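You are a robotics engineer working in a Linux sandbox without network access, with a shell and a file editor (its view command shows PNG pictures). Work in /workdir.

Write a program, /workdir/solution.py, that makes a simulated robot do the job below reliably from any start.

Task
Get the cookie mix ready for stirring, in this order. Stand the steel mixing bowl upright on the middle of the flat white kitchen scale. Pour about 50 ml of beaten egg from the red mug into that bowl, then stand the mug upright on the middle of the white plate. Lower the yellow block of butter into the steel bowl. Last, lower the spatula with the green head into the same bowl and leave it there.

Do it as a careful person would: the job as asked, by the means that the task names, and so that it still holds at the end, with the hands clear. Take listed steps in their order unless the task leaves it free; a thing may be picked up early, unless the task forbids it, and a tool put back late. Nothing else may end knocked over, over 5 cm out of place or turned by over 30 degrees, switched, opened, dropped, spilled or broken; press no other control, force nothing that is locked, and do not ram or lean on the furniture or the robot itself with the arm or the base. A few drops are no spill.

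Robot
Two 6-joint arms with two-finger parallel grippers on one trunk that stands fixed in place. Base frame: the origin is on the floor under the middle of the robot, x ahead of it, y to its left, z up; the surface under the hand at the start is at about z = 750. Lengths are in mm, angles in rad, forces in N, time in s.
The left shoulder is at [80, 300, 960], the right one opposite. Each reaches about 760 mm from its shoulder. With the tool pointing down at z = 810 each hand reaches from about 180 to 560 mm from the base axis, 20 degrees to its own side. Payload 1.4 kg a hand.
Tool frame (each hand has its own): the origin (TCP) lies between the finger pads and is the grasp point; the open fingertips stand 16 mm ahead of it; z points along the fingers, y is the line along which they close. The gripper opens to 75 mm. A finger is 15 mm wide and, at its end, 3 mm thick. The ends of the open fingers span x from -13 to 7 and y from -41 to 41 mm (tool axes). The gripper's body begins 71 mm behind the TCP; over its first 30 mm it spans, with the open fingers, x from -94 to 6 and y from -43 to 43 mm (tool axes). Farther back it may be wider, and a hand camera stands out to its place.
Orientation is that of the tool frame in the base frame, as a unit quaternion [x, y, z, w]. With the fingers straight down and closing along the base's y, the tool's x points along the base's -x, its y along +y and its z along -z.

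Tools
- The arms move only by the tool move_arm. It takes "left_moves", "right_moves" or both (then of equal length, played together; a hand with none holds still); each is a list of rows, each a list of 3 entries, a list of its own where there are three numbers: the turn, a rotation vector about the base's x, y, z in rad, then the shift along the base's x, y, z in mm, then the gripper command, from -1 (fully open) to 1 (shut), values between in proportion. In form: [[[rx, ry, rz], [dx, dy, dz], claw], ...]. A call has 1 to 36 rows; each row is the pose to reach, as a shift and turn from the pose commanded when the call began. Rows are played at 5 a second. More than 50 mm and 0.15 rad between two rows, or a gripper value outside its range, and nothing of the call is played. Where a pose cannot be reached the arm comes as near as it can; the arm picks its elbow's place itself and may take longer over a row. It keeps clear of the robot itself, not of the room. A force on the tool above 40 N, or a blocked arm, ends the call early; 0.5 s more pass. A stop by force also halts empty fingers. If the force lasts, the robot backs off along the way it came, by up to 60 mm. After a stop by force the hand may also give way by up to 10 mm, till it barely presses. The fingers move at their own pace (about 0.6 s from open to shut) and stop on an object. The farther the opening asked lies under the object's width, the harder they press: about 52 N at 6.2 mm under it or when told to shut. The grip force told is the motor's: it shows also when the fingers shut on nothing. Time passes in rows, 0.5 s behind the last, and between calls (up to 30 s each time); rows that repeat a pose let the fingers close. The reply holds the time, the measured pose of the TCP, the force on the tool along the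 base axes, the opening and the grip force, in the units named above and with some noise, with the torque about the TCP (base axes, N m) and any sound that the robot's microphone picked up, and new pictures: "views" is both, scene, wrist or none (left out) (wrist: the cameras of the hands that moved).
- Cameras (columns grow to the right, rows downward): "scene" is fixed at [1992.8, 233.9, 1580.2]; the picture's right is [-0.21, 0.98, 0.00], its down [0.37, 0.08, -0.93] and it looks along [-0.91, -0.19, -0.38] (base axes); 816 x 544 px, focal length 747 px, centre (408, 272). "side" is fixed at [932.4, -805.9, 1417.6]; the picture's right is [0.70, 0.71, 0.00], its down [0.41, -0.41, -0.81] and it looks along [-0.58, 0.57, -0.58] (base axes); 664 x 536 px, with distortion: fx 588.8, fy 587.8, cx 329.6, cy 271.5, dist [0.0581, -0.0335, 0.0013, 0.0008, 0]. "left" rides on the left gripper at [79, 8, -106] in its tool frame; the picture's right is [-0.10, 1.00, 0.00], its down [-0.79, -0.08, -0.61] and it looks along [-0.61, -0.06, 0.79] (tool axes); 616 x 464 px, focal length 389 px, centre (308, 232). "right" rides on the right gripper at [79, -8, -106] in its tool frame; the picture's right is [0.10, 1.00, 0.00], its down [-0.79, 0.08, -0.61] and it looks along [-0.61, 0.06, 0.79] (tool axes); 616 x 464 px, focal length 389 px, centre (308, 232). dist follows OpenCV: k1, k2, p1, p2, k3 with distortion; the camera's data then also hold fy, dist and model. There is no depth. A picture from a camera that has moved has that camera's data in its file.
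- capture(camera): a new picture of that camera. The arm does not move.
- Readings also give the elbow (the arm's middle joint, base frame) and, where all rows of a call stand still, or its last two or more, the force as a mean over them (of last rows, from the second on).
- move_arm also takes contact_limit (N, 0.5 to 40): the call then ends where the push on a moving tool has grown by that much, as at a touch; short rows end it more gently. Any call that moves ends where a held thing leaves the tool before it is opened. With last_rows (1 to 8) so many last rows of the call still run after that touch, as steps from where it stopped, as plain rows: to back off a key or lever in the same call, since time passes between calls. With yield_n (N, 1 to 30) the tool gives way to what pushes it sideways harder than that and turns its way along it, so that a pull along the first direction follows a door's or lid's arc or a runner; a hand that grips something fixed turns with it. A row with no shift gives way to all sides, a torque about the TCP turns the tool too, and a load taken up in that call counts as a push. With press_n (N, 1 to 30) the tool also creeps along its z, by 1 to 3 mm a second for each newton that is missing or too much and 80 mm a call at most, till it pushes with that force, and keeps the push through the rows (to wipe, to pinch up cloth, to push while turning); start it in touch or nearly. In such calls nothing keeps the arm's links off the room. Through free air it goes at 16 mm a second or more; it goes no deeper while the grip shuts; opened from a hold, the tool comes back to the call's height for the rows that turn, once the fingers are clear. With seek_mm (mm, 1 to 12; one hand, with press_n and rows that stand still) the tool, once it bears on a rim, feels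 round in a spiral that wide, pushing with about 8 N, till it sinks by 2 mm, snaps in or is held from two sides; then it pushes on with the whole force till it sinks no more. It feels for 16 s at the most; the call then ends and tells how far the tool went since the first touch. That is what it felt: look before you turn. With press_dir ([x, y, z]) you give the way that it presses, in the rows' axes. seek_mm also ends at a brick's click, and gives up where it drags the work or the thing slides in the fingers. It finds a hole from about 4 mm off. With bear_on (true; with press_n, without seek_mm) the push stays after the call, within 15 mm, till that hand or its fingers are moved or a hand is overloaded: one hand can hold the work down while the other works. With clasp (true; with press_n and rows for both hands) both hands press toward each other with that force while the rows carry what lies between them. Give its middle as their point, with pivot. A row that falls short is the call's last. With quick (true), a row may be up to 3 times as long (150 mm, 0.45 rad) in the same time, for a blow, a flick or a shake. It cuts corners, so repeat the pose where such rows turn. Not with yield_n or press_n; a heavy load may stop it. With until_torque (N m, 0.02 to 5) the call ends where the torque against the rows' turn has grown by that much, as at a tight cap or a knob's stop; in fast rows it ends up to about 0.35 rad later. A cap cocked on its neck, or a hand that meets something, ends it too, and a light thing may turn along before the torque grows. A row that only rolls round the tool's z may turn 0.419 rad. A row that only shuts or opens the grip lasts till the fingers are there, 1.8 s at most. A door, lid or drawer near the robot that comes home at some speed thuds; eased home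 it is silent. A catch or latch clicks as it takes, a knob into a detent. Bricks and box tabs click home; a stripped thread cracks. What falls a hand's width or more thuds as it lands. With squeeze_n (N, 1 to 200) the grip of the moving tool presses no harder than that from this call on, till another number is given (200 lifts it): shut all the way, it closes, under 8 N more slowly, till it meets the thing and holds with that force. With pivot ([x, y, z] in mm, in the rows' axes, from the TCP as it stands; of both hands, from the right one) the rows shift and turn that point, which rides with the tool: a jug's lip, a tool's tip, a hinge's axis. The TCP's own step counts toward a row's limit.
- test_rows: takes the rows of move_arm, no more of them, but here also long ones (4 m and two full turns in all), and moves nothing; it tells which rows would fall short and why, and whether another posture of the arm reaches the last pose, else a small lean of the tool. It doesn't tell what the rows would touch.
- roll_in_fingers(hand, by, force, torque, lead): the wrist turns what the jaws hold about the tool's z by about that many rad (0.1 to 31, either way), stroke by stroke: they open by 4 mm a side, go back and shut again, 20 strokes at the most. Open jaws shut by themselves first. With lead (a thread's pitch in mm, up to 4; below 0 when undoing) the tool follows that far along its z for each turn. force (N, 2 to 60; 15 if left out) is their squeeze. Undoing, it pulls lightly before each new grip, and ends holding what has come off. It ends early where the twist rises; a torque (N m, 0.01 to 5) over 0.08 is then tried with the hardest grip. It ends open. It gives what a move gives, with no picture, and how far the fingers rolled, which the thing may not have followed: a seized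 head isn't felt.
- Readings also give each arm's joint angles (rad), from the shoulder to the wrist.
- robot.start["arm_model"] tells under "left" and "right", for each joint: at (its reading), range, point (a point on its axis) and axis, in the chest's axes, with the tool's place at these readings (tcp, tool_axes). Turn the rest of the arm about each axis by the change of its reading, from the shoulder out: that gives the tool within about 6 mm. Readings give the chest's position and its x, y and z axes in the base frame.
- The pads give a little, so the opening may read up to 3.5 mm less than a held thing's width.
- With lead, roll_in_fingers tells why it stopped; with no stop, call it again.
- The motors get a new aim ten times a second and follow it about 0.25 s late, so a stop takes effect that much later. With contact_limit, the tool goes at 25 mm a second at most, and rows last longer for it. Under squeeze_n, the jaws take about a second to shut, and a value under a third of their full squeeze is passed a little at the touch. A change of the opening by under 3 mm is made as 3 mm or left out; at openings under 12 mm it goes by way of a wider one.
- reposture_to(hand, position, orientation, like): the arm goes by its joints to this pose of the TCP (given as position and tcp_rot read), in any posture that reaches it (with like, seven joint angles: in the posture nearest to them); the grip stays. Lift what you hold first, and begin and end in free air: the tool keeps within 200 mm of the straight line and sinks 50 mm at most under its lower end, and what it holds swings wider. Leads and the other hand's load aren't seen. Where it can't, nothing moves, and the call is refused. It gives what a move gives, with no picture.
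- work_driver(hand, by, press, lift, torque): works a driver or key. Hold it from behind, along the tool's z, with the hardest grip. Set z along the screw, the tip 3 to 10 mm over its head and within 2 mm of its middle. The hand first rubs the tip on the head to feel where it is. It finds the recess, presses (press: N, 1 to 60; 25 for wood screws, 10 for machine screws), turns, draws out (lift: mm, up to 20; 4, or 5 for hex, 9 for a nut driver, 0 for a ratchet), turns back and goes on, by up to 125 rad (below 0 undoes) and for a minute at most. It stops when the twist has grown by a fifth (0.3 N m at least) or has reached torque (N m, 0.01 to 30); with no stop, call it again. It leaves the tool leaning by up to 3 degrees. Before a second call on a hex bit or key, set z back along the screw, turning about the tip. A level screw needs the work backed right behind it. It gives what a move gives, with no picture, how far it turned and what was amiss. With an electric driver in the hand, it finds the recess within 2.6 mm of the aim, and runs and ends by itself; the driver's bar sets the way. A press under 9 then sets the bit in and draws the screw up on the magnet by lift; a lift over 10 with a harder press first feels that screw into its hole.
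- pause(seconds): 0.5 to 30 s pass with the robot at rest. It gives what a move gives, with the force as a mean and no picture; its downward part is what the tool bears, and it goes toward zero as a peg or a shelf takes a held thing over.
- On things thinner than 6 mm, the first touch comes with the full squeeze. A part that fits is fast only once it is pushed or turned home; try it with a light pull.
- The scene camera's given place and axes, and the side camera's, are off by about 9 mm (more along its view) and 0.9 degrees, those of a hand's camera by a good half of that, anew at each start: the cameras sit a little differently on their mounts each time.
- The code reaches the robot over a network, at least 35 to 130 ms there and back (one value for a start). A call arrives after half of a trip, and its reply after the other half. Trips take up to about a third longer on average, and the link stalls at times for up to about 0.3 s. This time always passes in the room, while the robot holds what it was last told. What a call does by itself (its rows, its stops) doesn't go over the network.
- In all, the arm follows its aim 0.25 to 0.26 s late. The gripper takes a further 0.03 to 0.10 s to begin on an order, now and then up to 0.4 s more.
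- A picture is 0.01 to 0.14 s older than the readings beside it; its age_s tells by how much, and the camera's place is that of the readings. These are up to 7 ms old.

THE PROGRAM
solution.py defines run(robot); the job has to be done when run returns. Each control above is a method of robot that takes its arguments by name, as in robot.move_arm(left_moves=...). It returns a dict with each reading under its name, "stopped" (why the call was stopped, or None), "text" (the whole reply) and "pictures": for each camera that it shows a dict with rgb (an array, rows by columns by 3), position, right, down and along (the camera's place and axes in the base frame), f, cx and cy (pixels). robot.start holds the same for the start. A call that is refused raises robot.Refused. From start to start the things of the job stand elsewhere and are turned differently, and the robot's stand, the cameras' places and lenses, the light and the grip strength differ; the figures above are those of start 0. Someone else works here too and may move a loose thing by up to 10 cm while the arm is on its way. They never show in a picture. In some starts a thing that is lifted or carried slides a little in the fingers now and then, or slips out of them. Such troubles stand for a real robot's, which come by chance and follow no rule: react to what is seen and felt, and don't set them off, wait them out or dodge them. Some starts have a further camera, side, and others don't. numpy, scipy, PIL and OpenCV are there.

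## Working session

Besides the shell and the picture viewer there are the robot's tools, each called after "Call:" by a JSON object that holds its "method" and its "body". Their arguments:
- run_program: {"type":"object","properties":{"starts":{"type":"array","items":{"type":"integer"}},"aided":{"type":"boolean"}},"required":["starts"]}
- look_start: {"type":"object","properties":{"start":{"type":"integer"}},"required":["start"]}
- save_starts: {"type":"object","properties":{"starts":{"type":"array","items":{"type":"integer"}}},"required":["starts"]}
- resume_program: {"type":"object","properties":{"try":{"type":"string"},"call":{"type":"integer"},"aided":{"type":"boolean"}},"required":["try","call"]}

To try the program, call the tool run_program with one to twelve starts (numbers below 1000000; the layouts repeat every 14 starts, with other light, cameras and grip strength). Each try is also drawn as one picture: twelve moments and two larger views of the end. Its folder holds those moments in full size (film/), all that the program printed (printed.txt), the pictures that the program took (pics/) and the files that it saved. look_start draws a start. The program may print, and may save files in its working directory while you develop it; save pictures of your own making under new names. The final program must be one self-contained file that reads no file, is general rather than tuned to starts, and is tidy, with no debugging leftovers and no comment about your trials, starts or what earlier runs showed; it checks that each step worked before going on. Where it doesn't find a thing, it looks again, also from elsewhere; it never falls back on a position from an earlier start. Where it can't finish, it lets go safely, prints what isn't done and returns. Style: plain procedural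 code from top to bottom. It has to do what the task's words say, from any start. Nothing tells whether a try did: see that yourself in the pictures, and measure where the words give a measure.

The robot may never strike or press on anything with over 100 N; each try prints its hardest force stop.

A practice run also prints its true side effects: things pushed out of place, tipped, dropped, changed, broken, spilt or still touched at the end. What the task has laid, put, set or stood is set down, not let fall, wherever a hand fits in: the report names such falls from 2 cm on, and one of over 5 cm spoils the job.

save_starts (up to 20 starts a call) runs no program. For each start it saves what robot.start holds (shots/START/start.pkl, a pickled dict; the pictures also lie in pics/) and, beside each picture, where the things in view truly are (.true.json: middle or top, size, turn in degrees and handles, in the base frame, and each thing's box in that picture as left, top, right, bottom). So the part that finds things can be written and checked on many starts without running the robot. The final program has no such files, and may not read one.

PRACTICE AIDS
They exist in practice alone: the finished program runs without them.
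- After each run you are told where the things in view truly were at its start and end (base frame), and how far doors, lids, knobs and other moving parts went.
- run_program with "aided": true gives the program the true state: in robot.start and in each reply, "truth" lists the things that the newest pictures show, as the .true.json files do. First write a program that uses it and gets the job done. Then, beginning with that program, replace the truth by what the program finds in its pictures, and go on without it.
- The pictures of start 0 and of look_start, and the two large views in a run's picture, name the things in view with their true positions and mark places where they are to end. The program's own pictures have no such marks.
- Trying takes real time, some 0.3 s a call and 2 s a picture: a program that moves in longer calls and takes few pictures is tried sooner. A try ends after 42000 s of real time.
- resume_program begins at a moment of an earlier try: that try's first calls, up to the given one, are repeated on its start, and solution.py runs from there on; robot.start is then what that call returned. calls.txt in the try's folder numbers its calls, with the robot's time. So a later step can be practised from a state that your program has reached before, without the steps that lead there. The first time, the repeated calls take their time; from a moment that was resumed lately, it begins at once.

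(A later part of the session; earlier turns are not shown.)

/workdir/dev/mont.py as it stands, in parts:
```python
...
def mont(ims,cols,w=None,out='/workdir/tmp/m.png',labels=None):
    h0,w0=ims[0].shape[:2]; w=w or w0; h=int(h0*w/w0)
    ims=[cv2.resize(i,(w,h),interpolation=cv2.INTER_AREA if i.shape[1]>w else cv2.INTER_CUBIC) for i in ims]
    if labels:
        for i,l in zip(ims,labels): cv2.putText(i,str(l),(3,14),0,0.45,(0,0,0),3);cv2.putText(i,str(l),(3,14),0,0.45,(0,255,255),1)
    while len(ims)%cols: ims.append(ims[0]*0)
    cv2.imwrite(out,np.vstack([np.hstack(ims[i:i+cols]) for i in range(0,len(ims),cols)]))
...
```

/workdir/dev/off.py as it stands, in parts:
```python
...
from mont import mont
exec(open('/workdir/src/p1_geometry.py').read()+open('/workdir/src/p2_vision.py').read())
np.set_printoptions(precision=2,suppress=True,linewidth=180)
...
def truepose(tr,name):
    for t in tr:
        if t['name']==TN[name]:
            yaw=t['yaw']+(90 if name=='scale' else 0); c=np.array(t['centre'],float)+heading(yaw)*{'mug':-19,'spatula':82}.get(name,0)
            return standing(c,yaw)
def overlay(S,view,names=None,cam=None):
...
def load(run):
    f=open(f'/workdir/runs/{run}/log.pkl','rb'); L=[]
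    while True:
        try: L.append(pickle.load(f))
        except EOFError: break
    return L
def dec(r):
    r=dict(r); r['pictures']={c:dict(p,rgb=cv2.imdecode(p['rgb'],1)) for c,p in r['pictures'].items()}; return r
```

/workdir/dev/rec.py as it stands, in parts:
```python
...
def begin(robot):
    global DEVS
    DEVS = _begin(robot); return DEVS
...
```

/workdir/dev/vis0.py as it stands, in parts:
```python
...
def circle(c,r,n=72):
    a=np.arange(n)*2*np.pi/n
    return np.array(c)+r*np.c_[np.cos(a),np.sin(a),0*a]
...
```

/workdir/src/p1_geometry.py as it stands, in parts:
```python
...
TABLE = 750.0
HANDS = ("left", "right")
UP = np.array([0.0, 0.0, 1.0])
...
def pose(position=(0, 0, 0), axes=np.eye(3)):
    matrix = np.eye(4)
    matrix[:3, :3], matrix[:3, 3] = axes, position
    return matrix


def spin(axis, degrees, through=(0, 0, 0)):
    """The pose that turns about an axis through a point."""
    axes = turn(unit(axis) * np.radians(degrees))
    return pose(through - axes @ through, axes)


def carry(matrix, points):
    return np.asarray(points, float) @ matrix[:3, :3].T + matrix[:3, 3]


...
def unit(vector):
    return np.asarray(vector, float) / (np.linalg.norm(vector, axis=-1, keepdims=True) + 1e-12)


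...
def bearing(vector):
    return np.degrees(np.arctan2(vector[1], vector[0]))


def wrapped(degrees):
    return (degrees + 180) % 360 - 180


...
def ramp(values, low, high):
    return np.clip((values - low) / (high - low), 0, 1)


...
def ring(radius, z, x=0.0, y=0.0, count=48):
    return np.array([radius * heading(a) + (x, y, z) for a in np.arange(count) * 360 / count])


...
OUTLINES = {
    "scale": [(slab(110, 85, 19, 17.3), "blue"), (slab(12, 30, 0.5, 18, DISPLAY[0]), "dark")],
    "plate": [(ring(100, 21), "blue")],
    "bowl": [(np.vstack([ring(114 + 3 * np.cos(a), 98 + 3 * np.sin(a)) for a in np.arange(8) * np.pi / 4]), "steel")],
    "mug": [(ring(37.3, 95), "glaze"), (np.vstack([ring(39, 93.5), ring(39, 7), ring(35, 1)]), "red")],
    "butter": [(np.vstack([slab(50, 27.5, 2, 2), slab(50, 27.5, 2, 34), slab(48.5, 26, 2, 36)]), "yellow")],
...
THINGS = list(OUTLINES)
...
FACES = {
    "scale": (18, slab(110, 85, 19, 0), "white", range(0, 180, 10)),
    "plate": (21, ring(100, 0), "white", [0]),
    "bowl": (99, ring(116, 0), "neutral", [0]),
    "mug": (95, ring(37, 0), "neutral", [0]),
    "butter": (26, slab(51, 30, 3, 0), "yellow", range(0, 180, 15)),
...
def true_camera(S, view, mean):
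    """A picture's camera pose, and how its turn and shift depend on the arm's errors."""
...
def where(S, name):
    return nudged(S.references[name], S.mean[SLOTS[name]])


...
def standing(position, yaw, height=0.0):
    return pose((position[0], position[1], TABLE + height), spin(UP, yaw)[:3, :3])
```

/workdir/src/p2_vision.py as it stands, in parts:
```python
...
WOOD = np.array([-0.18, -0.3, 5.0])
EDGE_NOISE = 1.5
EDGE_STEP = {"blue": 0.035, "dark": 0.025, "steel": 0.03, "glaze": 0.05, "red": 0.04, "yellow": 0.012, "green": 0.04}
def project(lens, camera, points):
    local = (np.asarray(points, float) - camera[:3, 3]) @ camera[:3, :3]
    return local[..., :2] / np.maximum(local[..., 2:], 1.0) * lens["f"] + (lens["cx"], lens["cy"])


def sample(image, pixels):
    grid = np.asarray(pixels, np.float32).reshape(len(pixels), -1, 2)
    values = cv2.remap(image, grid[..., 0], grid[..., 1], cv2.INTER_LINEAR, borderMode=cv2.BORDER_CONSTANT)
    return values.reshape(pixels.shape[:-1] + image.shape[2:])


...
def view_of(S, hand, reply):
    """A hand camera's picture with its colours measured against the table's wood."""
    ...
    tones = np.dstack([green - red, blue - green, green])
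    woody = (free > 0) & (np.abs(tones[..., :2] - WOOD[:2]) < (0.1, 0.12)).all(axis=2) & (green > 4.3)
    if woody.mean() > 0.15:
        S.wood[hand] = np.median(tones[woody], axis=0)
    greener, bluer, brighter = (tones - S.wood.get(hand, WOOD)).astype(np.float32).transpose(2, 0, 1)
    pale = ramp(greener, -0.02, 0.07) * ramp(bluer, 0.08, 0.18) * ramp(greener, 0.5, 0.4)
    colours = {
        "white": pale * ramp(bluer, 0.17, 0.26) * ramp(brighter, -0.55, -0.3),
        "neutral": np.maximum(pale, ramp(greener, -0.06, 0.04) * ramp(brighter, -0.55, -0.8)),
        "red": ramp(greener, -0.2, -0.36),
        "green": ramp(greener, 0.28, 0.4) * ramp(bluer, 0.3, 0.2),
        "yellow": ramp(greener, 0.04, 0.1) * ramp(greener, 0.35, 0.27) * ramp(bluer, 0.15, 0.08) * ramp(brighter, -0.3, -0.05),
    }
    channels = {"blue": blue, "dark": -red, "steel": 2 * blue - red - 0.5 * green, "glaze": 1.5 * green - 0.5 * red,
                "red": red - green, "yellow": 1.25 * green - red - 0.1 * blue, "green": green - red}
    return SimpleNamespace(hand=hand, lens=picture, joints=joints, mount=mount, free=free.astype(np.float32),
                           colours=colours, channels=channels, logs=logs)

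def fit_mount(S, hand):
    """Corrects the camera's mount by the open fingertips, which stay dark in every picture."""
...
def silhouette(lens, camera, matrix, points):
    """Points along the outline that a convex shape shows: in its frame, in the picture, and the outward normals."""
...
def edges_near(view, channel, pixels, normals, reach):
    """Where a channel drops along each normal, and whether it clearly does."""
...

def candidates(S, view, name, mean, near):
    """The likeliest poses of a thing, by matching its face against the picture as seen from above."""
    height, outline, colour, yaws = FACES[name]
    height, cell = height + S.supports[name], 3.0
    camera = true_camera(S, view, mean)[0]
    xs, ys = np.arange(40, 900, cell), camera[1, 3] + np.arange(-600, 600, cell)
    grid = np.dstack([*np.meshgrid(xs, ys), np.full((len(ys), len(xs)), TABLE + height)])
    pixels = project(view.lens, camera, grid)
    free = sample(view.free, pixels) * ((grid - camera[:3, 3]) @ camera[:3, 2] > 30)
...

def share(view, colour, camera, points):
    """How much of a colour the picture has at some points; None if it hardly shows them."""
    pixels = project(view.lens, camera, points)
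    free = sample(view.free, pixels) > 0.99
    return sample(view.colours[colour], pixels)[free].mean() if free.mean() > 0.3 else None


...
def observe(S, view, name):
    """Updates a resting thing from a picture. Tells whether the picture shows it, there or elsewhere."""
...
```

```bash
cd /workdir; cat src/p3_motion.py
```

```text
# ---------------------------------------------------------------- moving

CRUISE = 930.0
OPEN, SHUT = -1.0, 1.0
PARKED = {"left": tool_down((300, 420, 990), 10), "right": tool_down((300, -420, 990), -10)}

# Points of the hand in the tool frame, besides the fingers: body, wrist, camera and its stalk.
HAND = np.array([(x, y, z) for x in (6, -45, -94) for y in (-60, 0, 60) for z in (-71, -100)]
                + [(-44 + 36 * c, 36 * s, z) for c, s in ((1, 0), (-1, 0), (0, 1), (0, -1)) for z in (-130, -170)]
                + [(x, y, z) for x in (72, 104) for y in (-20, 20) for z in (-100, -132)] + [(30, 0, -112), (55, 0, -112)], float)


def claw_for(width):
    return 1 - 2 * width / 75


def hand_points(width):
    fingers = np.vstack([FINGER, (FINGER[2] + FINGER[3]) / 2, (FINGER[3] + FINGER[4]) / 2, (FINGER[1] + FINGER[5]) / 2])
    return np.vstack([finger_points(fingers, side, width) for side in (-1, 1)] + [HAND])


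def box_distance(points, low, high):
    beyond = np.maximum(np.subtract(low, points), np.subtract(points, high))
    return np.linalg.norm(np.maximum(beyond, 0), axis=1) + np.minimum(beyond.max(axis=1), 0)


def bowl_wall(heights):
    return np.interp(heights, [0, 10, 25, 50, 75, 92, 95, 101], [58, 76, 91, 103, 109, 111, 117, 117])


def clearance(S, points, ignore=()):
    """The least distance of some points from the robot's shelf and the known things."""
    distances = [box_distance(points, (-100, -400, 840), (150, 400, 925))]
    for name in set(S.references) - set(ignore):
        local = carry(inverse(where(S, name)), points)
        rounded = np.c_[np.linalg.norm(local[:, :2], axis=1), 0 * local[:, 1], local[:, 2]]
        if name == "bowl":
            rounded[:, 0] -= bowl_wall(local[:, 2])
            distances.append(box_distance(rounded, (-500, -500, 0), (0, 500, BOWL_HEIGHT)))
        elif name == "mug":
            distances.append(box_distance(rounded, (-500, -500, 0), (MUG_RADIUS, 500, MUG_HEIGHT)))
            distances.append(box_distance(local, (0, -8, 20), (77, 8, 86)))
        elif name == "plate":
            distances.append(box_distance(rounded, (-500, -500, 0), (100, 500, 22)))
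        elif name == "spatula":
            distances.append(box_distance(local, (SPATULA_END, -11, 0), (0, 11, 13)))
            distances.append(box_distance(local, (-54, -27, 0), (SPATULA_TIP, 27, 11)))
        else:
            corners = OUTLINES[name][0][0]
            distances.append(box_distance(local, (*corners.min(axis=0)[:2], 0), corners.max(axis=0)))
    return np.min(distances)


def shifted(matrix, shift):
    return pose(matrix[:3, 3] + shift, matrix[:3, :3])


def between(a, b, part):
    return pose(a[:3, 3] + part * (b[:3, 3] - a[:3, 3]), turn(part * turn_vector(b @ inverse(a))) @ a[:3, :3])


def play(S, hand, readings, hold=1, **options):
    """Moves a hand through poses as they would be read, counted from where it is."""
    for first in range(0, len(readings), 30):
        now = read_tool(S.reply, hand) if first == 0 else readings[first - 1]
        rows = [[turn_vector(p @ inverse(now)).tolist(), (p[:3, 3] - now[:3, 3]).tolist(), S.arms[hand].claw]
                for p in readings[first:first + 30]]
        last = first + 30 >= len(readings)
        S.reply = S.robot.move_arm(**{hand + "_moves": rows + rows[-1:] * hold * last}, **options)
        if S.reply["stopped"]:
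            break
    return S.reply["stopped"]


def reading_for(S, hand, target, guess):
    """The pose that is read when the true tool is at a pose, and the joints there."""
    arm = S.arms[hand]
    joints = solve_joints(S, hand, target, guess)[0]
    return forward(arm, joints)[0] @ inverse(forward(arm, joints, S.mean[SLOTS[hand]])[0]) @ target, joints


def paced(poses, step, sweep):
    """Rows along a line of poses, at most step mm and sweep degrees apart, gentler at both ends."""
    effort = [max(np.linalg.norm(b[:3, 3] - a[:3, 3]) / step, np.degrees(np.linalg.norm(turn_vector(b @ inverse(a)))) / sweep, 1e-6)
              for a, b in zip(poses, poses[1:])]
    marks = np.r_[0, np.cumsum(effort)]
    count = int(np.ceil(marks[-1])) + 2 * (marks[-1] > 1)
    pace = np.minimum(np.minimum(np.arange(count) + 1, count - np.arange(count)) / 3, 1)
    places = np.interp(np.cumsum(pace) / pace.sum() * marks[-1], marks, np.arange(len(poses)))
    return [between(poses[min(int(p), len(poses) - 2)], poses[min(int(p), len(poses) - 2) + 1], p - min(int(p), len(poses) - 2))
            for p in places]


def move(S, hand, *targets, step=35, sweep=7.5, hold=1, **options):
    """Moves the true tool in straight lines through some poses. Returns why it was stopped, or None."""
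    poses, joints = [read_tool(S.reply, hand)], read_joints(S.reply, hand)
    for target in targets:
        reading, joints = reading_for(S, hand, target, joints)
        poses.append(reading)
    return play(S, hand, paced(poses, step, sweep), hold, **options)


def settle(S, hand, target, within=2.0, degrees=1.0, tries=3):
    """Takes out what the soft joints have left of a move."""
    for _ in range(tries):
        tool = true_tool(S, hand)
        if np.linalg.norm(tool[:3, 3] - target[:3, 3]) < within and np.linalg.norm(turn_vector(tool @ inverse(target))) < np.radians(degrees):
            return
        move(S, hand, between(tool, target, 0.8))


def travel(S, hand, target, step=42, sweep=8.0, hold=2, **options):
    """Goes to a pose by way of the joints, above everything on the table."""
    arm, tool = S.arms[hand], true_tool(S, hand)
    over = [shifted(p, UP * max(CRUISE - p[2, 3], 0)) for p in (tool, target)]
    first = solve_joints(S, hand, over[0], read_joints(S.reply, hand))[0]
    last = solve_joints(S, hand, over[1])[0]
    poses = [read_tool(S.reply, hand)]
    for part in np.linspace(0, 1, 13):
        reading = forward(arm, first + part * (last - first))[0]
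        poses.append(shifted(reading, UP * max(CRUISE - 15 - reading[2, 3], 0)))
    poses.append(reading_for(S, hand, target, last)[0])
    rows = paced(poses, step, sweep)
    for part in np.array_split(np.arange(len(rows)), 1 + len(rows) // 21):
        stopped = play(S, hand, [rows[i] for i in part], hold * int(part[-1] == len(rows) - 1), **options)
        if stopped:
            return stopped
    return None


def set_claw(S, hand, claw, **options):
    S.arms[hand].claw = claw
    S.reply = S.robot.move_arm(**{hand + "_moves": [[[0, 0, 0], [0, 0, 0], claw]] * 2}, **options)
    return S.reply[hand + "_width"]


# ---------------------------------------------------------------- looking

def snapshot(S, hand):
    reply, arm = S.robot.capture(camera=hand), S.arms[hand]
    if len(arm.stills) < 3 and S.reply[hand + "_width"] > 74:
        arm.stills.append(reply["pictures"][hand]["rgb"])
        if len(arm.stills) == 3:
            fit_mount(S, hand)
    return view_of(S, hand, reply)


def viewpoints(S, hand, point, distance, yaw=None):
    """Tool poses that show a point above the fingertips, the steepest views first."""
    arm, found = S.arms[hand], []
    ahead = bearing(np.subtract(point, arm.points[0])) if yaw is None else yaw
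    ray = arm.mount[:3, :3] @ unit((0, -0.3, 1))
    for swing in (0, -30, 30, -60, 60, -90, 90):
        for tilt in (-10, 0, 10, 20, 30):
            axes = tool_down((0, 0, 0), ahead + swing)[:3, :3] @ spin((0, 1, 0), -tilt)[:3, :3]
            tool = pose(point - axes @ (ray * distance + arm.mount[:3, 3]), axes)
            points = carry(tool, hand_points(75))
            if points[:, 2].min() > 885 and clearance(S, points) > 25:
                found.append((tilt + abs(swing) / 6, swing, tool))
    used = []
    for _, swing, tool in sorted(found, key=lambda entry: entry[0]):
        if swing not in used and solve_joints(S, hand, tool)[1] > 0.1:
            used.append(swing)
            yield tool


def look(S, hand, tool, names):
    """Takes a picture from a pose and updates the things that it shows."""
    travel(S, hand, tool)
    view = snapshot(S, hand)
    return [name for name in names if observe(S, view, name)]
```

```bash
cd /workdir; cat dev/mont.py; cat tmp/t10.py; cat > tmp/t11.py <<'E'
exec(open('/workdir/dev/off.py').read())
run=sys.argv[1]
L=load(run); r0=dec(L[0][3]); S=begin(SimpleNamespace(start=r0)); files=[]
for n,name,kw,r,st,stack in L[1:]:
    r=dec(r)
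    if name=='move_arm': S.reply=r; continue
    for h in r['pictures']:
        if h not in HANDS: continue
        arm=S.arms[h]
        if len(arm.stills)<3:
            arm.stills.append(r['pictures'][h]['rgb'])
            if len(arm.stills)==3: fit_mount(S,h)
        v=view_of(S,h,r); t=time.time()
        seen=[x for x in THINGS if observe(S,v,x)]
        print(n,h,seen,round(time.time()-t,1))
        f=f'/workdir/tmp/o{len(files)}.png'; cv2.imwrite(f,overlay(S,v)); files.append(f)
for x in S.references:
    T=truepose(r0['truth'],x); W=where(S,x)
    if T is not None: print(x,W[:3,3]-T[:3,3],round(wrapped(bearing(W[:3,0])-bearing(T[:3,0])),1))
import subprocess; subprocess.run(['python3','/workdir/dev/mont.py','4','460']+files)
E
python3 tmp/t11.py 006_start6
```

```text
import cv2,sys,numpy as np
def mont(ims,cols,w=None,out='/workdir/tmp/m.png',labels=None):
    h0,w0=ims[0].shape[:2]; w=w or w0; h=int(h0*w/w0)
    ims=[cv2.resize(i,(w,h),interpolation=cv2.INTER_AREA if i.shape[1]>w else cv2.INTER_CUBIC) for i in ims]
    if labels:
        for i,l in zip(ims,labels): cv2.putText(i,str(l),(3,14),0,0.45,(0,0,0),3);cv2.putText(i,str(l),(3,14),0,0.45,(0,255,255),1)
    while len(ims)%cols: ims.append(ims[0]*0)
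    cv2.imwrite(out,np.vstack([np.hstack(ims[i:i+cols]) for i in range(0,len(ims),cols)]))
if __name__=='__main__':
    f=sys.argv[3:]
    mont([cv2.imread(x) for x in f],int(sys.argv[1]),int(sys.argv[2]),labels=[x.split('/')[1][:14]+' '+x.split('/')[-1][:-4] for x in f])
exec(open('dev/off.py').read())
for s in map(int,sys.argv[1:]):
    L=pickle.load(open(f'runs/004_start{s}/log.pkl','rb'))
    S=begin(SimpleNamespace(start=L[0][1])); ims=[]; t0=time.time(); line=[]
    for t,r in L[1:]:
        S.reply=r
        for h in r['pictures']:
            S.arms[h].stills.append(r['pictures'][h]['rgb'])
            if len(S.arms[h].stills)==3: fit_mount(S,h)
            v=view_of(S,h,r); seen=[n for n in THINGS if observe(S,v,n)]
            ims.append(overlay(S,v)); line.append(''.join(n[:2] for n in seen))
    print(s,time.time()-t0,line)
    for n in S.references:
        a,b=where(S,n),truepose(L[0][1]['truth'],n); print('  ',n,(a[:3,3]-b[:3,3]).round(1),round(wrapped(bearing(a[:3,0])-bearing(b[:3,0])),1),end='')
    print()
    mont(ims,6,300,f'tmp/m{s}.png',labels=line)
4 left ['scale', 'butter', 'spatula'] 1.7
6 left ['scale', 'butter', 'spatula'] 1.2
8 left ['spatula'] 1.1
10 left [] 1.0
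12 left ['scale', 'butter', 'spatula'] 0.6
14 left ['butter'] 0.3
16 left ['scale'] 0.5
19 right ['plate'] 1.0
21 right ['scale'] 0.3
23 right ['scale', 'butter', 'spatula'] 0.5
25 right ['plate'] 0.3
scale [ 3.94  0.62 -0.05] 0.3
butter [ 1.59 -0.1  -0.  ] -179.3
spatula [ 1.25  1.2  -0.  ] 0.2
plate [ 2.93  4.89 -0.01] 17.6
```

View /workdir/tmp/m.png

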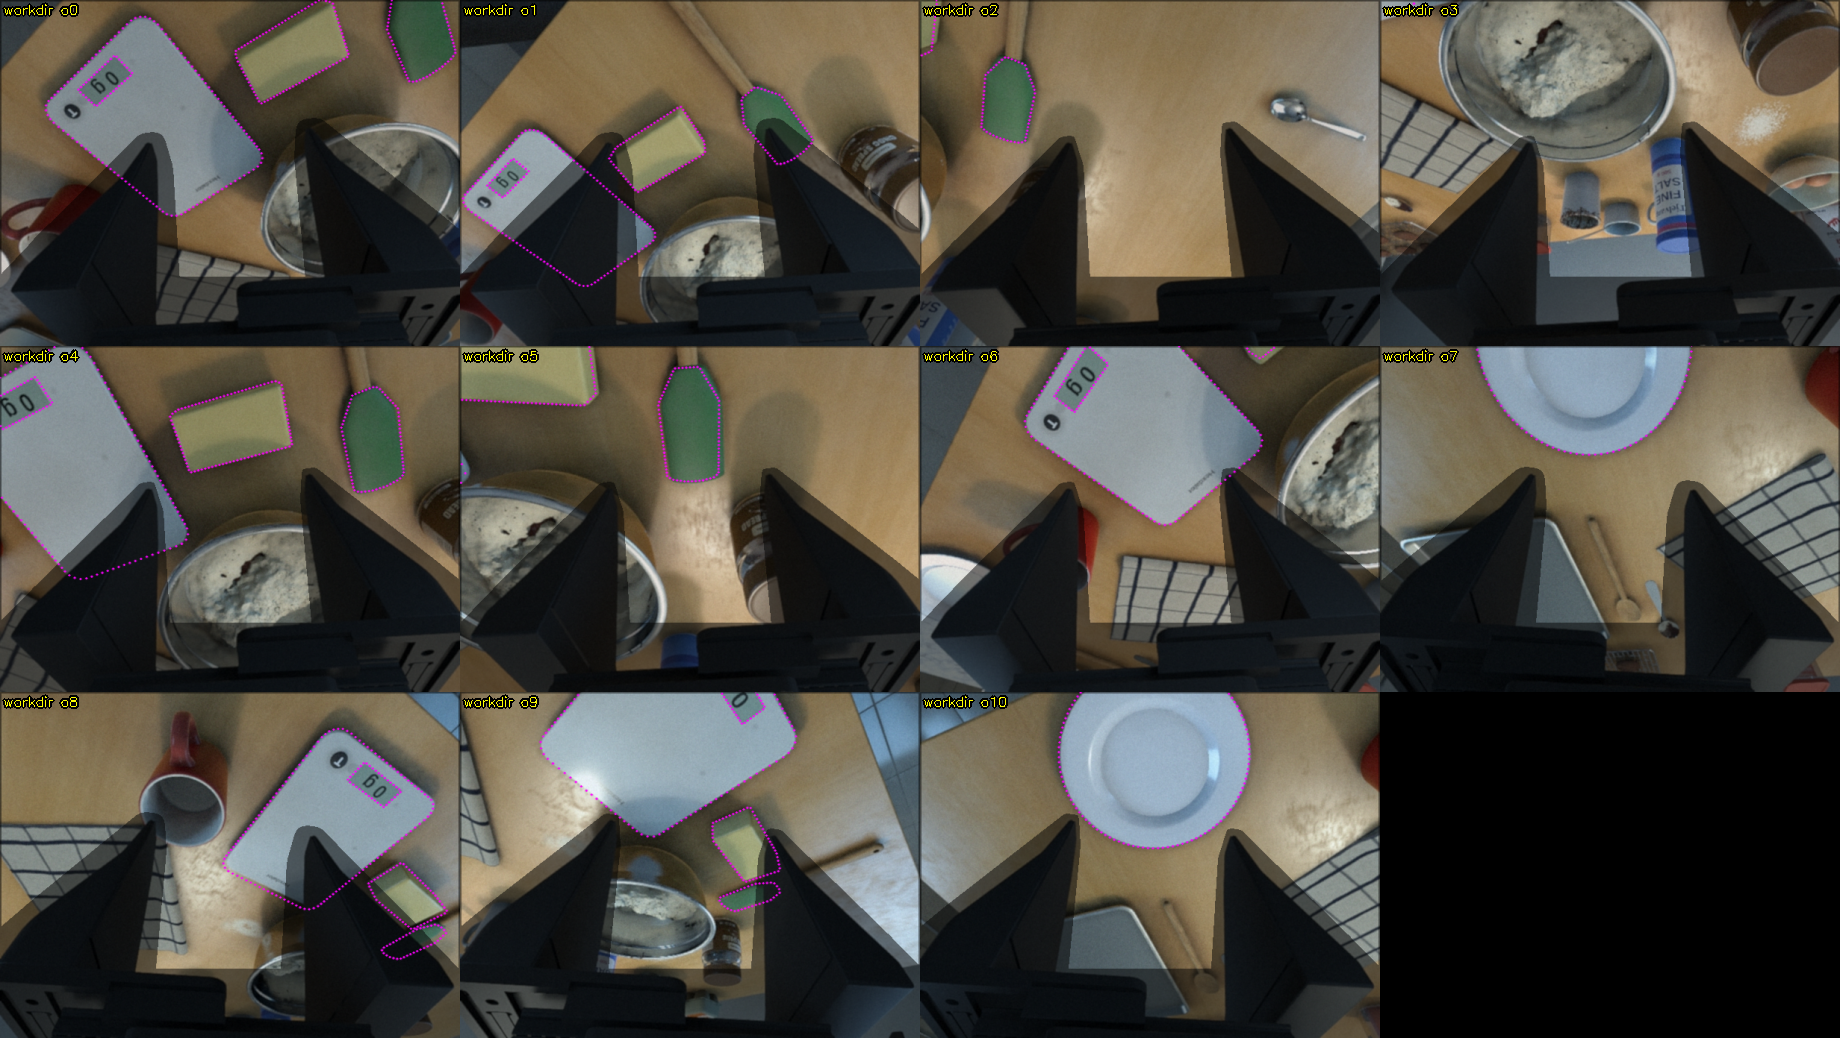

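```bash
cd /workdir; python3 - <<'E'
s=open('src/p2_vision.py').read()
a=s.index('def candidates'); b=s.index('def share')
new='''def face_scores(view, name, pixels, free):
    """For each yaw, how well a thing's face covers its colour in a picture as seen from above."""
    _, outline, colour, yaws = FACES[name]
    likeness = (2 * sample(view.colours[colour], pixels) - 1) * free
    middle, disc = int(np.abs(outline[:, :2]).max() * 1.3 / CELL) + 8, cv2.getStructuringElement(cv2.MORPH_ELLIPSE, (11, 11))
    scores = []
    for yaw in yaws:
        face = np.zeros((2 * middle + 1,) * 2, np.float32)
        cv2.fillConvexPoly(face, cv2.convexHull(np.rint(carry(spin(UP, yaw), outline)[:, :2] / CELL + middle).astype(np.int32)), 1)
        around, border = cv2.dilate(face, disc) - face, face - cv2.erode(face, disc)
        scores.append(cv2.filter2D(likeness, -1, (face / face.sum() + border / border.sum()) / 2 - 0.6 * around / around.sum()))
    return scores


def rim_scores(view, name, pixels, free):
    """How well a round rim lies on edges that drop outward, in a picture as seen from above."""
    _, outline, channel, _ = FACES[name]
    above = cv2.GaussianBlur(sample(view.channels[channel], pixels), (0, 0), 1.0)
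    slopes = -np.dstack(np.gradient(above)[::-1]) * (cv2.erode(free.astype(np.float32), np.ones((5, 5)))[..., None] > 0.99)
    slopes /= np.linalg.norm(slopes, axis=2, keepdims=True) + 0.02
    radius = np.abs(outline[:, :2]).max() / CELL
    offsets = np.dstack(np.meshgrid(*[np.arange(-int(radius) - 4, int(radius) + 5)] * 2))
    band = np.exp(-0.5 * ((np.linalg.norm(offsets, axis=2) - radius) / 0.8) ** 2)
    score = sum(cv2.filter2D(slopes[..., k], -1, band * unit(offsets)[..., k] / band.sum()) for k in (0, 1))
    if name == "mug":
        nearby = (np.linalg.norm(offsets, axis=2) > radius).astype(np.float32)
        score *= ramp(cv2.filter2D(sample(view.colours["red"], pixels) * free, -1, nearby / nearby.sum()), 0.0, 0.04)
    return [score + 0.4]


def candidates(S, view, name, mean, near):
    """The likeliest poses of a thing in a picture."""
    height, _, _, yaws = FACES[name]
    camera = true_camera(S, view, mean)[0]
    xs, ys = np.arange(40, 900, CELL), camera[1, 3] + np.arange(-600, 600, CELL)
    grid = np.dstack([*np.meshgrid(xs, ys), np.full((len(ys), len(xs)), TABLE + height + S.supports[name])])
    pixels = project(view.lens, camera, grid)
    free = sample(view.free, pixels) * ((grid - camera[:3, 3]) @ camera[:3, 2] > 30)
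    allowed = (grid[..., 0] > 130) & (grid[..., 0] < 740)
    if near is not None:
        allowed &= np.linalg.norm(grid[..., :2] - near[:2, 3], axis=2) < 160
    scores = np.array((rim_scores if name in ("bowl", "mug") else face_scores)(view, name, pixels, free)) * allowed
    best, found = scores.max(axis=0), []
    while len(found) < 3 and best.max() > 0.62:
        row, column = np.unravel_index(best.argmax(), best.shape)
        found.append(standing(grid[row, column], yaws[scores[:, row, column].argmax()], S.supports[name]))
        best[np.linalg.norm(grid - grid[row, column], axis=2) < 35] = 0
    return found


'''
s=s[:a]+new+s[b:]
s=s.replace('EDGE_NOISE = 1.5','CELL = 3.0\nEDGE_NOISE = 1.5')
s=s.replace('''        "neutral": np.maximum(pale, ramp(greener, -0.06, 0.04) * ramp(brighter, -0.55, -0.8)),\n''','')
open('src/p2_vision.py','w').write(s)
s=open('src/p1_geometry.py').read()
s=s.replace('ring(116, 0), "neutral"','ring(117, 0), "steel"').replace('ring(37, 0), "neutral"','ring(37.3, 0), "glaze"')
open('src/p1_geometry.py','w').write(s)
E
python3 tmp/t11.py 006_start6; python3 tmp/t11.py 006_start7; python3 tmp/t10.py 0 4 9 21
```

```text
4 left ['scale', 'bowl', 'butter', 'spatula'] 1.8
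6 left ['butter', 'spatula'] 1.3
8 left ['spatula'] 1.2
10 left [] 1.3
12 left ['scale', 'butter', 'spatula'] 0.8
14 left ['butter'] 0.3
16 left ['scale'] 0.6
19 right ['plate'] 1.2
21 right ['scale'] 0.3
23 right ['scale', 'butter', 'spatula'] 0.4
25 right ['plate'] 0.4
scale [ 0.5  -2.69 -0.03] -0.2
bowl [-1.17 -3.76  0.01] 94.7
butter [ 0.82 -3.71 -0.  ] -179.6
spatula [-0.26 -4.38 -0.  ] -0.6
plate [ 0.61  5.64 -0.01] 17.3
4 left ['scale'] 1.8
6 left ['scale', 'butter'] 0.3
8 left ['butter', 'spatula'] 0.4
10 left ['bowl'] 0.4
12 left ['bowl'] 0.4
14 left ['butter'] 0.4
16 left [] 0.4
18 left ['scale', 'mug'] 0.4
21 right ['plate'] 1.2
23 right [] 1.2
25 right ['scale', 'bowl'] 1.0
27 right ['scale'] 0.4
29 right ['plate', 'mug'] 0.4
scale [ 2.3  -6.52  0.08] -0.9
butter [ 4.81 -4.27 -0.06] 0.7
spatula [ 6.3  -2.19  0.01] -2.5
bowl [ 4.41 -3.79  0.01] 88.7
mug [ 3.49 -0.17 -0.02] -14.7
plate [-2.51 -2.05 -0.05] -70.3
0 14.842091798782349 ['sc', 'sc', 'sc', 'sc', '', 'sc', 'sc', 'sc', 'sc', 'sc', 'scbu', 'scbu', 'sc', 'scbu', 'sc', 'scbu', 'scbu', 'scbobu', 'scbobu', 'sc', 'scbusp', 'sc', 'scbu', 'sc', 'sc', 'sc', 'sc', 'scmubu']
   scale [-21.    4.6   0.1] 0.2   butter [-19.2   5.4  -0.1] -0.1   bowl [-20.1   6.9  -0. ] 89.1   spatula [-19.7  15.6  -0. ] 1.5   mug [-20.2   3.9   0. ] 2.9
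4 13.09955644607544 ['scbu', 'scbu', 'scbusp', 'sc', 'scbu', 'sc', 'sc', 'sc', 'sc', 'sc', 'sc', 'scbu', 'sc', 'scmubu', 'scbusp', 'scbu', 'scbobu', 'scbobusp', 'scbusp', 'scbu', 'sc', 'scbu', 'scbu', 'scbobu', 'scbu', 'scbu', 'sc', 'scbu']
   scale [-7.  -0.5  0.1] -0.4   butter [-5.5 -0.6 -0.1] -179.6   spatula [-3.9  2.4 -0. ] 1.5   mug [-5.4  5.1 -0. ] -40.2   bowl [-4.1 -1.5  0.1] 90.5
9 14.167739629745483 ['scbu', 'sc', 'scbobu', 'sc', 'sc', 'scbu', 'sc', 'sc', 'sc', 'scbu', 'sc', 'scbu', 'scbu', 'scbu', 'scbu', 'scbobu', 'scbobu', 'scbobu', 'scbobu', 'scbu', 'scbobu', 'sc', 'scbo', 'scbo', 'scbobu', 'sc', 'sc', 'sc']
   scale [ 8.6 -5.5  0.2] -1.1   butter [14.8 -3.8  0. ] -2.3   bowl [12.  -8.1  0.1] 92.7
21 13.066040754318237 ['scbo', 'scbu', 'sc', 'sc', 'scbo', 'scbo', 'sc', 'sc', 'sc', 'scbo', 'sc', 'sc', 'sc', 'sc', 'scbo', '', 'sc', 'scbobu', 'scbo', 'scbobu', 'scbobu', 'scbobu', 'scbobu', '', 'sc', 'sc', 'sc', 'scbu']
   scale [ 4.8 -8.5  0.1] -0.7   bowl [ 6.3 -5.2 -0.3] 94.2   butter [ 5.2 -9.8 -0.1] -0.1
```

View /workdir/tmp/m.png

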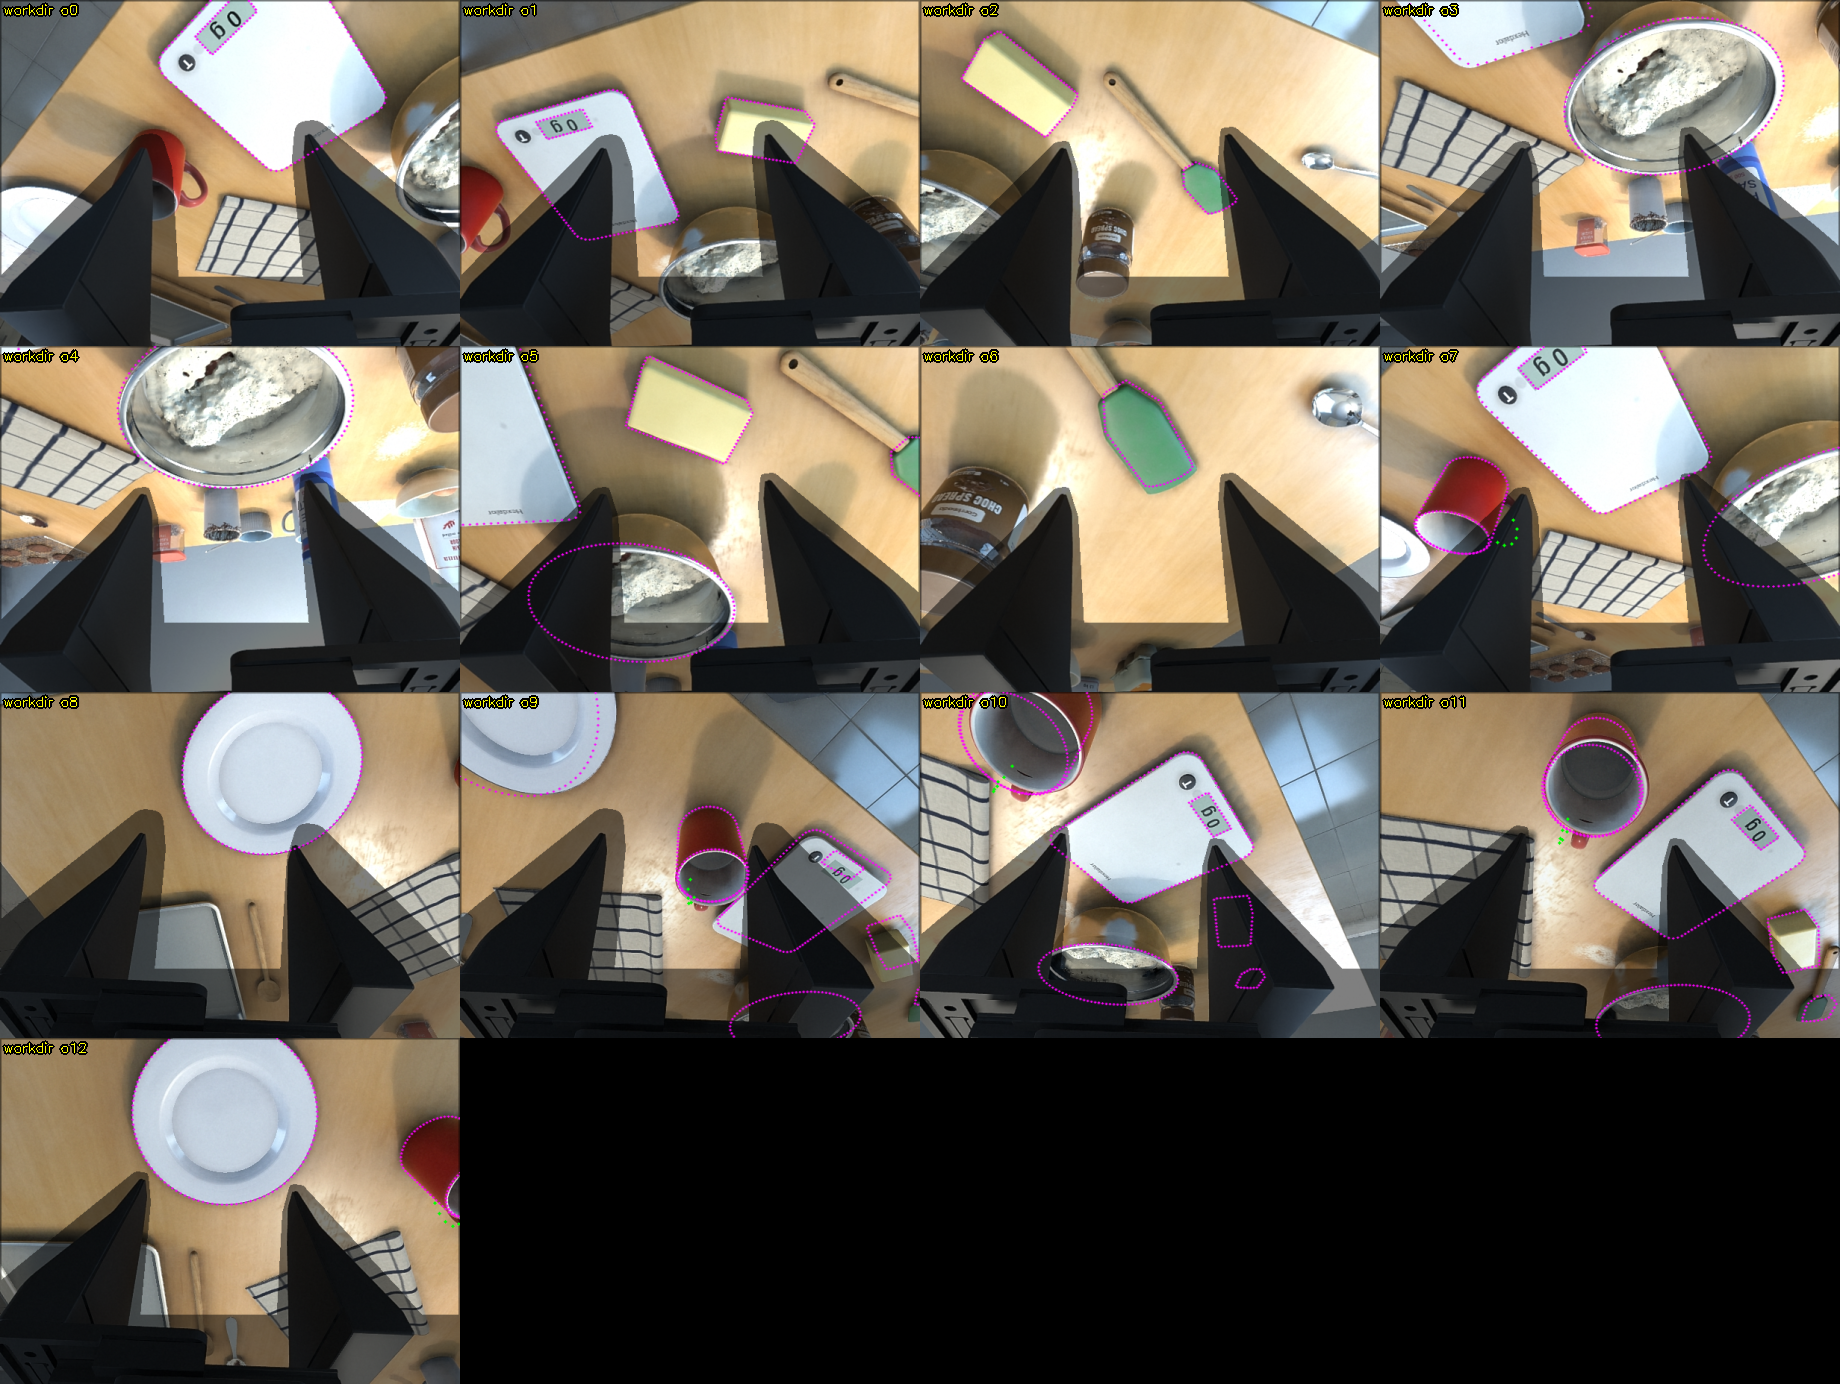

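```bash
cd /workdir; cat > tmp/t12.py <<'E'
exec(open('/workdir/dev/off.py').read())
run=sys.argv[1]; want={(int(a.split(':')[0]),a.split(':')[1]) for a in sys.argv[2:]}
L=load(run); r0=dec(L[0][3]); S=begin(SimpleNamespace(start=r0)); ims=[]
_fit=fit; DBG=[False]
def fit(S,view,name,reference,prior,reaches,first=None):
    r=_fit(S,view,name,reference,prior,reaches,first)
    if DBG[0]:
        print('   ',name,reference[:2,3],None if r is None else (r.pose[:2,3],round(r.shown,2),round(r.match,2),round(r.strain,1)))
        if r is not None and (DBG[1] is None or r.match*r.shown>DBG[1].match*DBG[1].shown): DBG[1]=r
    return r
for n,name,kw,r,st,stack in L[1:]:
    r=dec(r)
    if name=='move_arm': S.reply=r; continue
    for h in r['pictures']:
        if h not in HANDS: continue
        arm=S.arms[h]
        if len(arm.stills)<3:
            arm.stills.append(r['pictures'][h]['rgb'])
            if len(arm.stills)==3: fit_mount(S,h)
        v=view_of(S,h,r)
        for x in THINGS:
            DBG[:]=[(n,x) in want,None]
            if DBG[0]: print(n,x,truepose(r0['truth'],x)[:2,3])
            observe(S,v,x)
            if DBG[0] and DBG[1] is not None:
                R=DBG[1]; im=cv2.resize(v.lens['rgb'][...,::-1],None,fx=4,fy=4,interpolation=cv2.INTER_CUBIC); P=[]
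                for pts,ch in OUTLINES[x]:
                    al,px,nm=silhouette(v.lens,R.camera,R.pose,pts); e,c=edges_near(v,ch,px,nm,2.5); P.append(px)
                    for p,q,k in zip(px,e,c):
                        cv2.circle(im,tuple((p*4+1.5).astype(int)),2,(255,0,255),-1); cv2.circle(im,tuple((q*4+1.5).astype(int)),2,(0,255,0) if k else (0,0,0),-1)
                P=np.vstack(P)*4; c=np.clip((P.min(0)+P.max(0))/2,0,[2464,1856]).astype(int); w=int(min((P.max(0)-P.min(0)).max()/2+40,900))
                im=cv2.copyMakeBorder(im,w,w,w,w,0); ims.append(cv2.resize(im[c[1]:c[1]+2*w,c[0]:c[0]+2*w],(600,600),interpolation=cv2.INTER_AREA))
if ims: mont(ims,3,600)
E
python3 tmp/t12.py 006_start7 16:spatula 23:mug 23:scale 27:mug 25:mug 12:bowl;
```

```text
12 bowl [620. 250.]
    bowl [627.89 252.34] (array([627.34, 254.34]), np.float64(0.71), np.float64(0.82), np.float64(1.4))
16 spatula [495.66 587.77]
    spatula [502.44 590.8 ] (array([505.29, 592.33]), np.float64(1.0), np.float64(0.43), np.float64(1.3))
    spatula [505.   595.24] (array([504.12, 595.38]), np.float64(1.0), np.float64(0.38), np.float64(0.0))
    spatula [505.   595.24] (array([502.48, 592.64]), np.float64(1.0), np.float64(0.4), np.float64(0.1))
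    spatula [526.   625.24] (array([513.36, 608.18]), np.float64(1.0), np.float64(0.18), np.float64(0.1))
    spatula [526.   625.24] (array([521.93, 622.89]), np.float64(1.0), np.float64(0.1), np.float64(0.0))
23 scale [430. 100.]
    scale [439.74 105.52] (array([439.66, 104.43]), np.float64(0.61), np.float64(0.14), np.float64(0.1))
23 mug [402.78 -85.03]
    mug [416.24 -80.42] (array([415.31, -80.79]), np.float64(0.89), np.float64(0.45), np.float64(0.3))
    mug [ 442.   -149.81] (array([ 445.25, -151.  ]), np.float64(0.69), np.float64(0.15), np.float64(0.0))
    mug [310.   -77.81] (array([310.41, -79.06]), np.float64(0.86), np.float64(0.08), np.float64(0.0))
    mug [ 397.   -167.81] None
    mug [ 442.   -157.42] (array([ 445.32, -151.43]), np.float64(0.69), np.float64(0.15), np.float64(0.1))
    mug [316.   -82.42] (array([310.66, -79.01]), np.float64(0.86), np.float64(0.07), np.float64(0.0))
    mug [ 397.   -172.42] None
    mug [ 439.   -142.09] (array([ 445.09, -150.64]), np.float64(0.69), np.float64(0.15), np.float64(0.1))
    mug [307.   -79.09] (array([310.34, -79.24]), np.float64(0.87), np.float64(0.08), np.float64(0.0))
    mug [ 394.   -160.09] None
25 mug [402.78 -85.03]
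    mug [416.24 -80.42] (array([409.69, -83.73]), np.float64(0.8), np.float64(0.08), np.float64(0.1))
    mug [412.   -22.08] None
27 mug [402.78 -85.03]
    mug [416.24 -80.42] (array([404.6 , -87.89]), np.float64(1.0), np.float64(0.34), np.float64(0.7))
    mug [ 460.   -110.87] None
    mug [325.   -71.87] (array([326.3 , -72.19]), np.float64(0.6), np.float64(0.11), np.float64(0.0))
```

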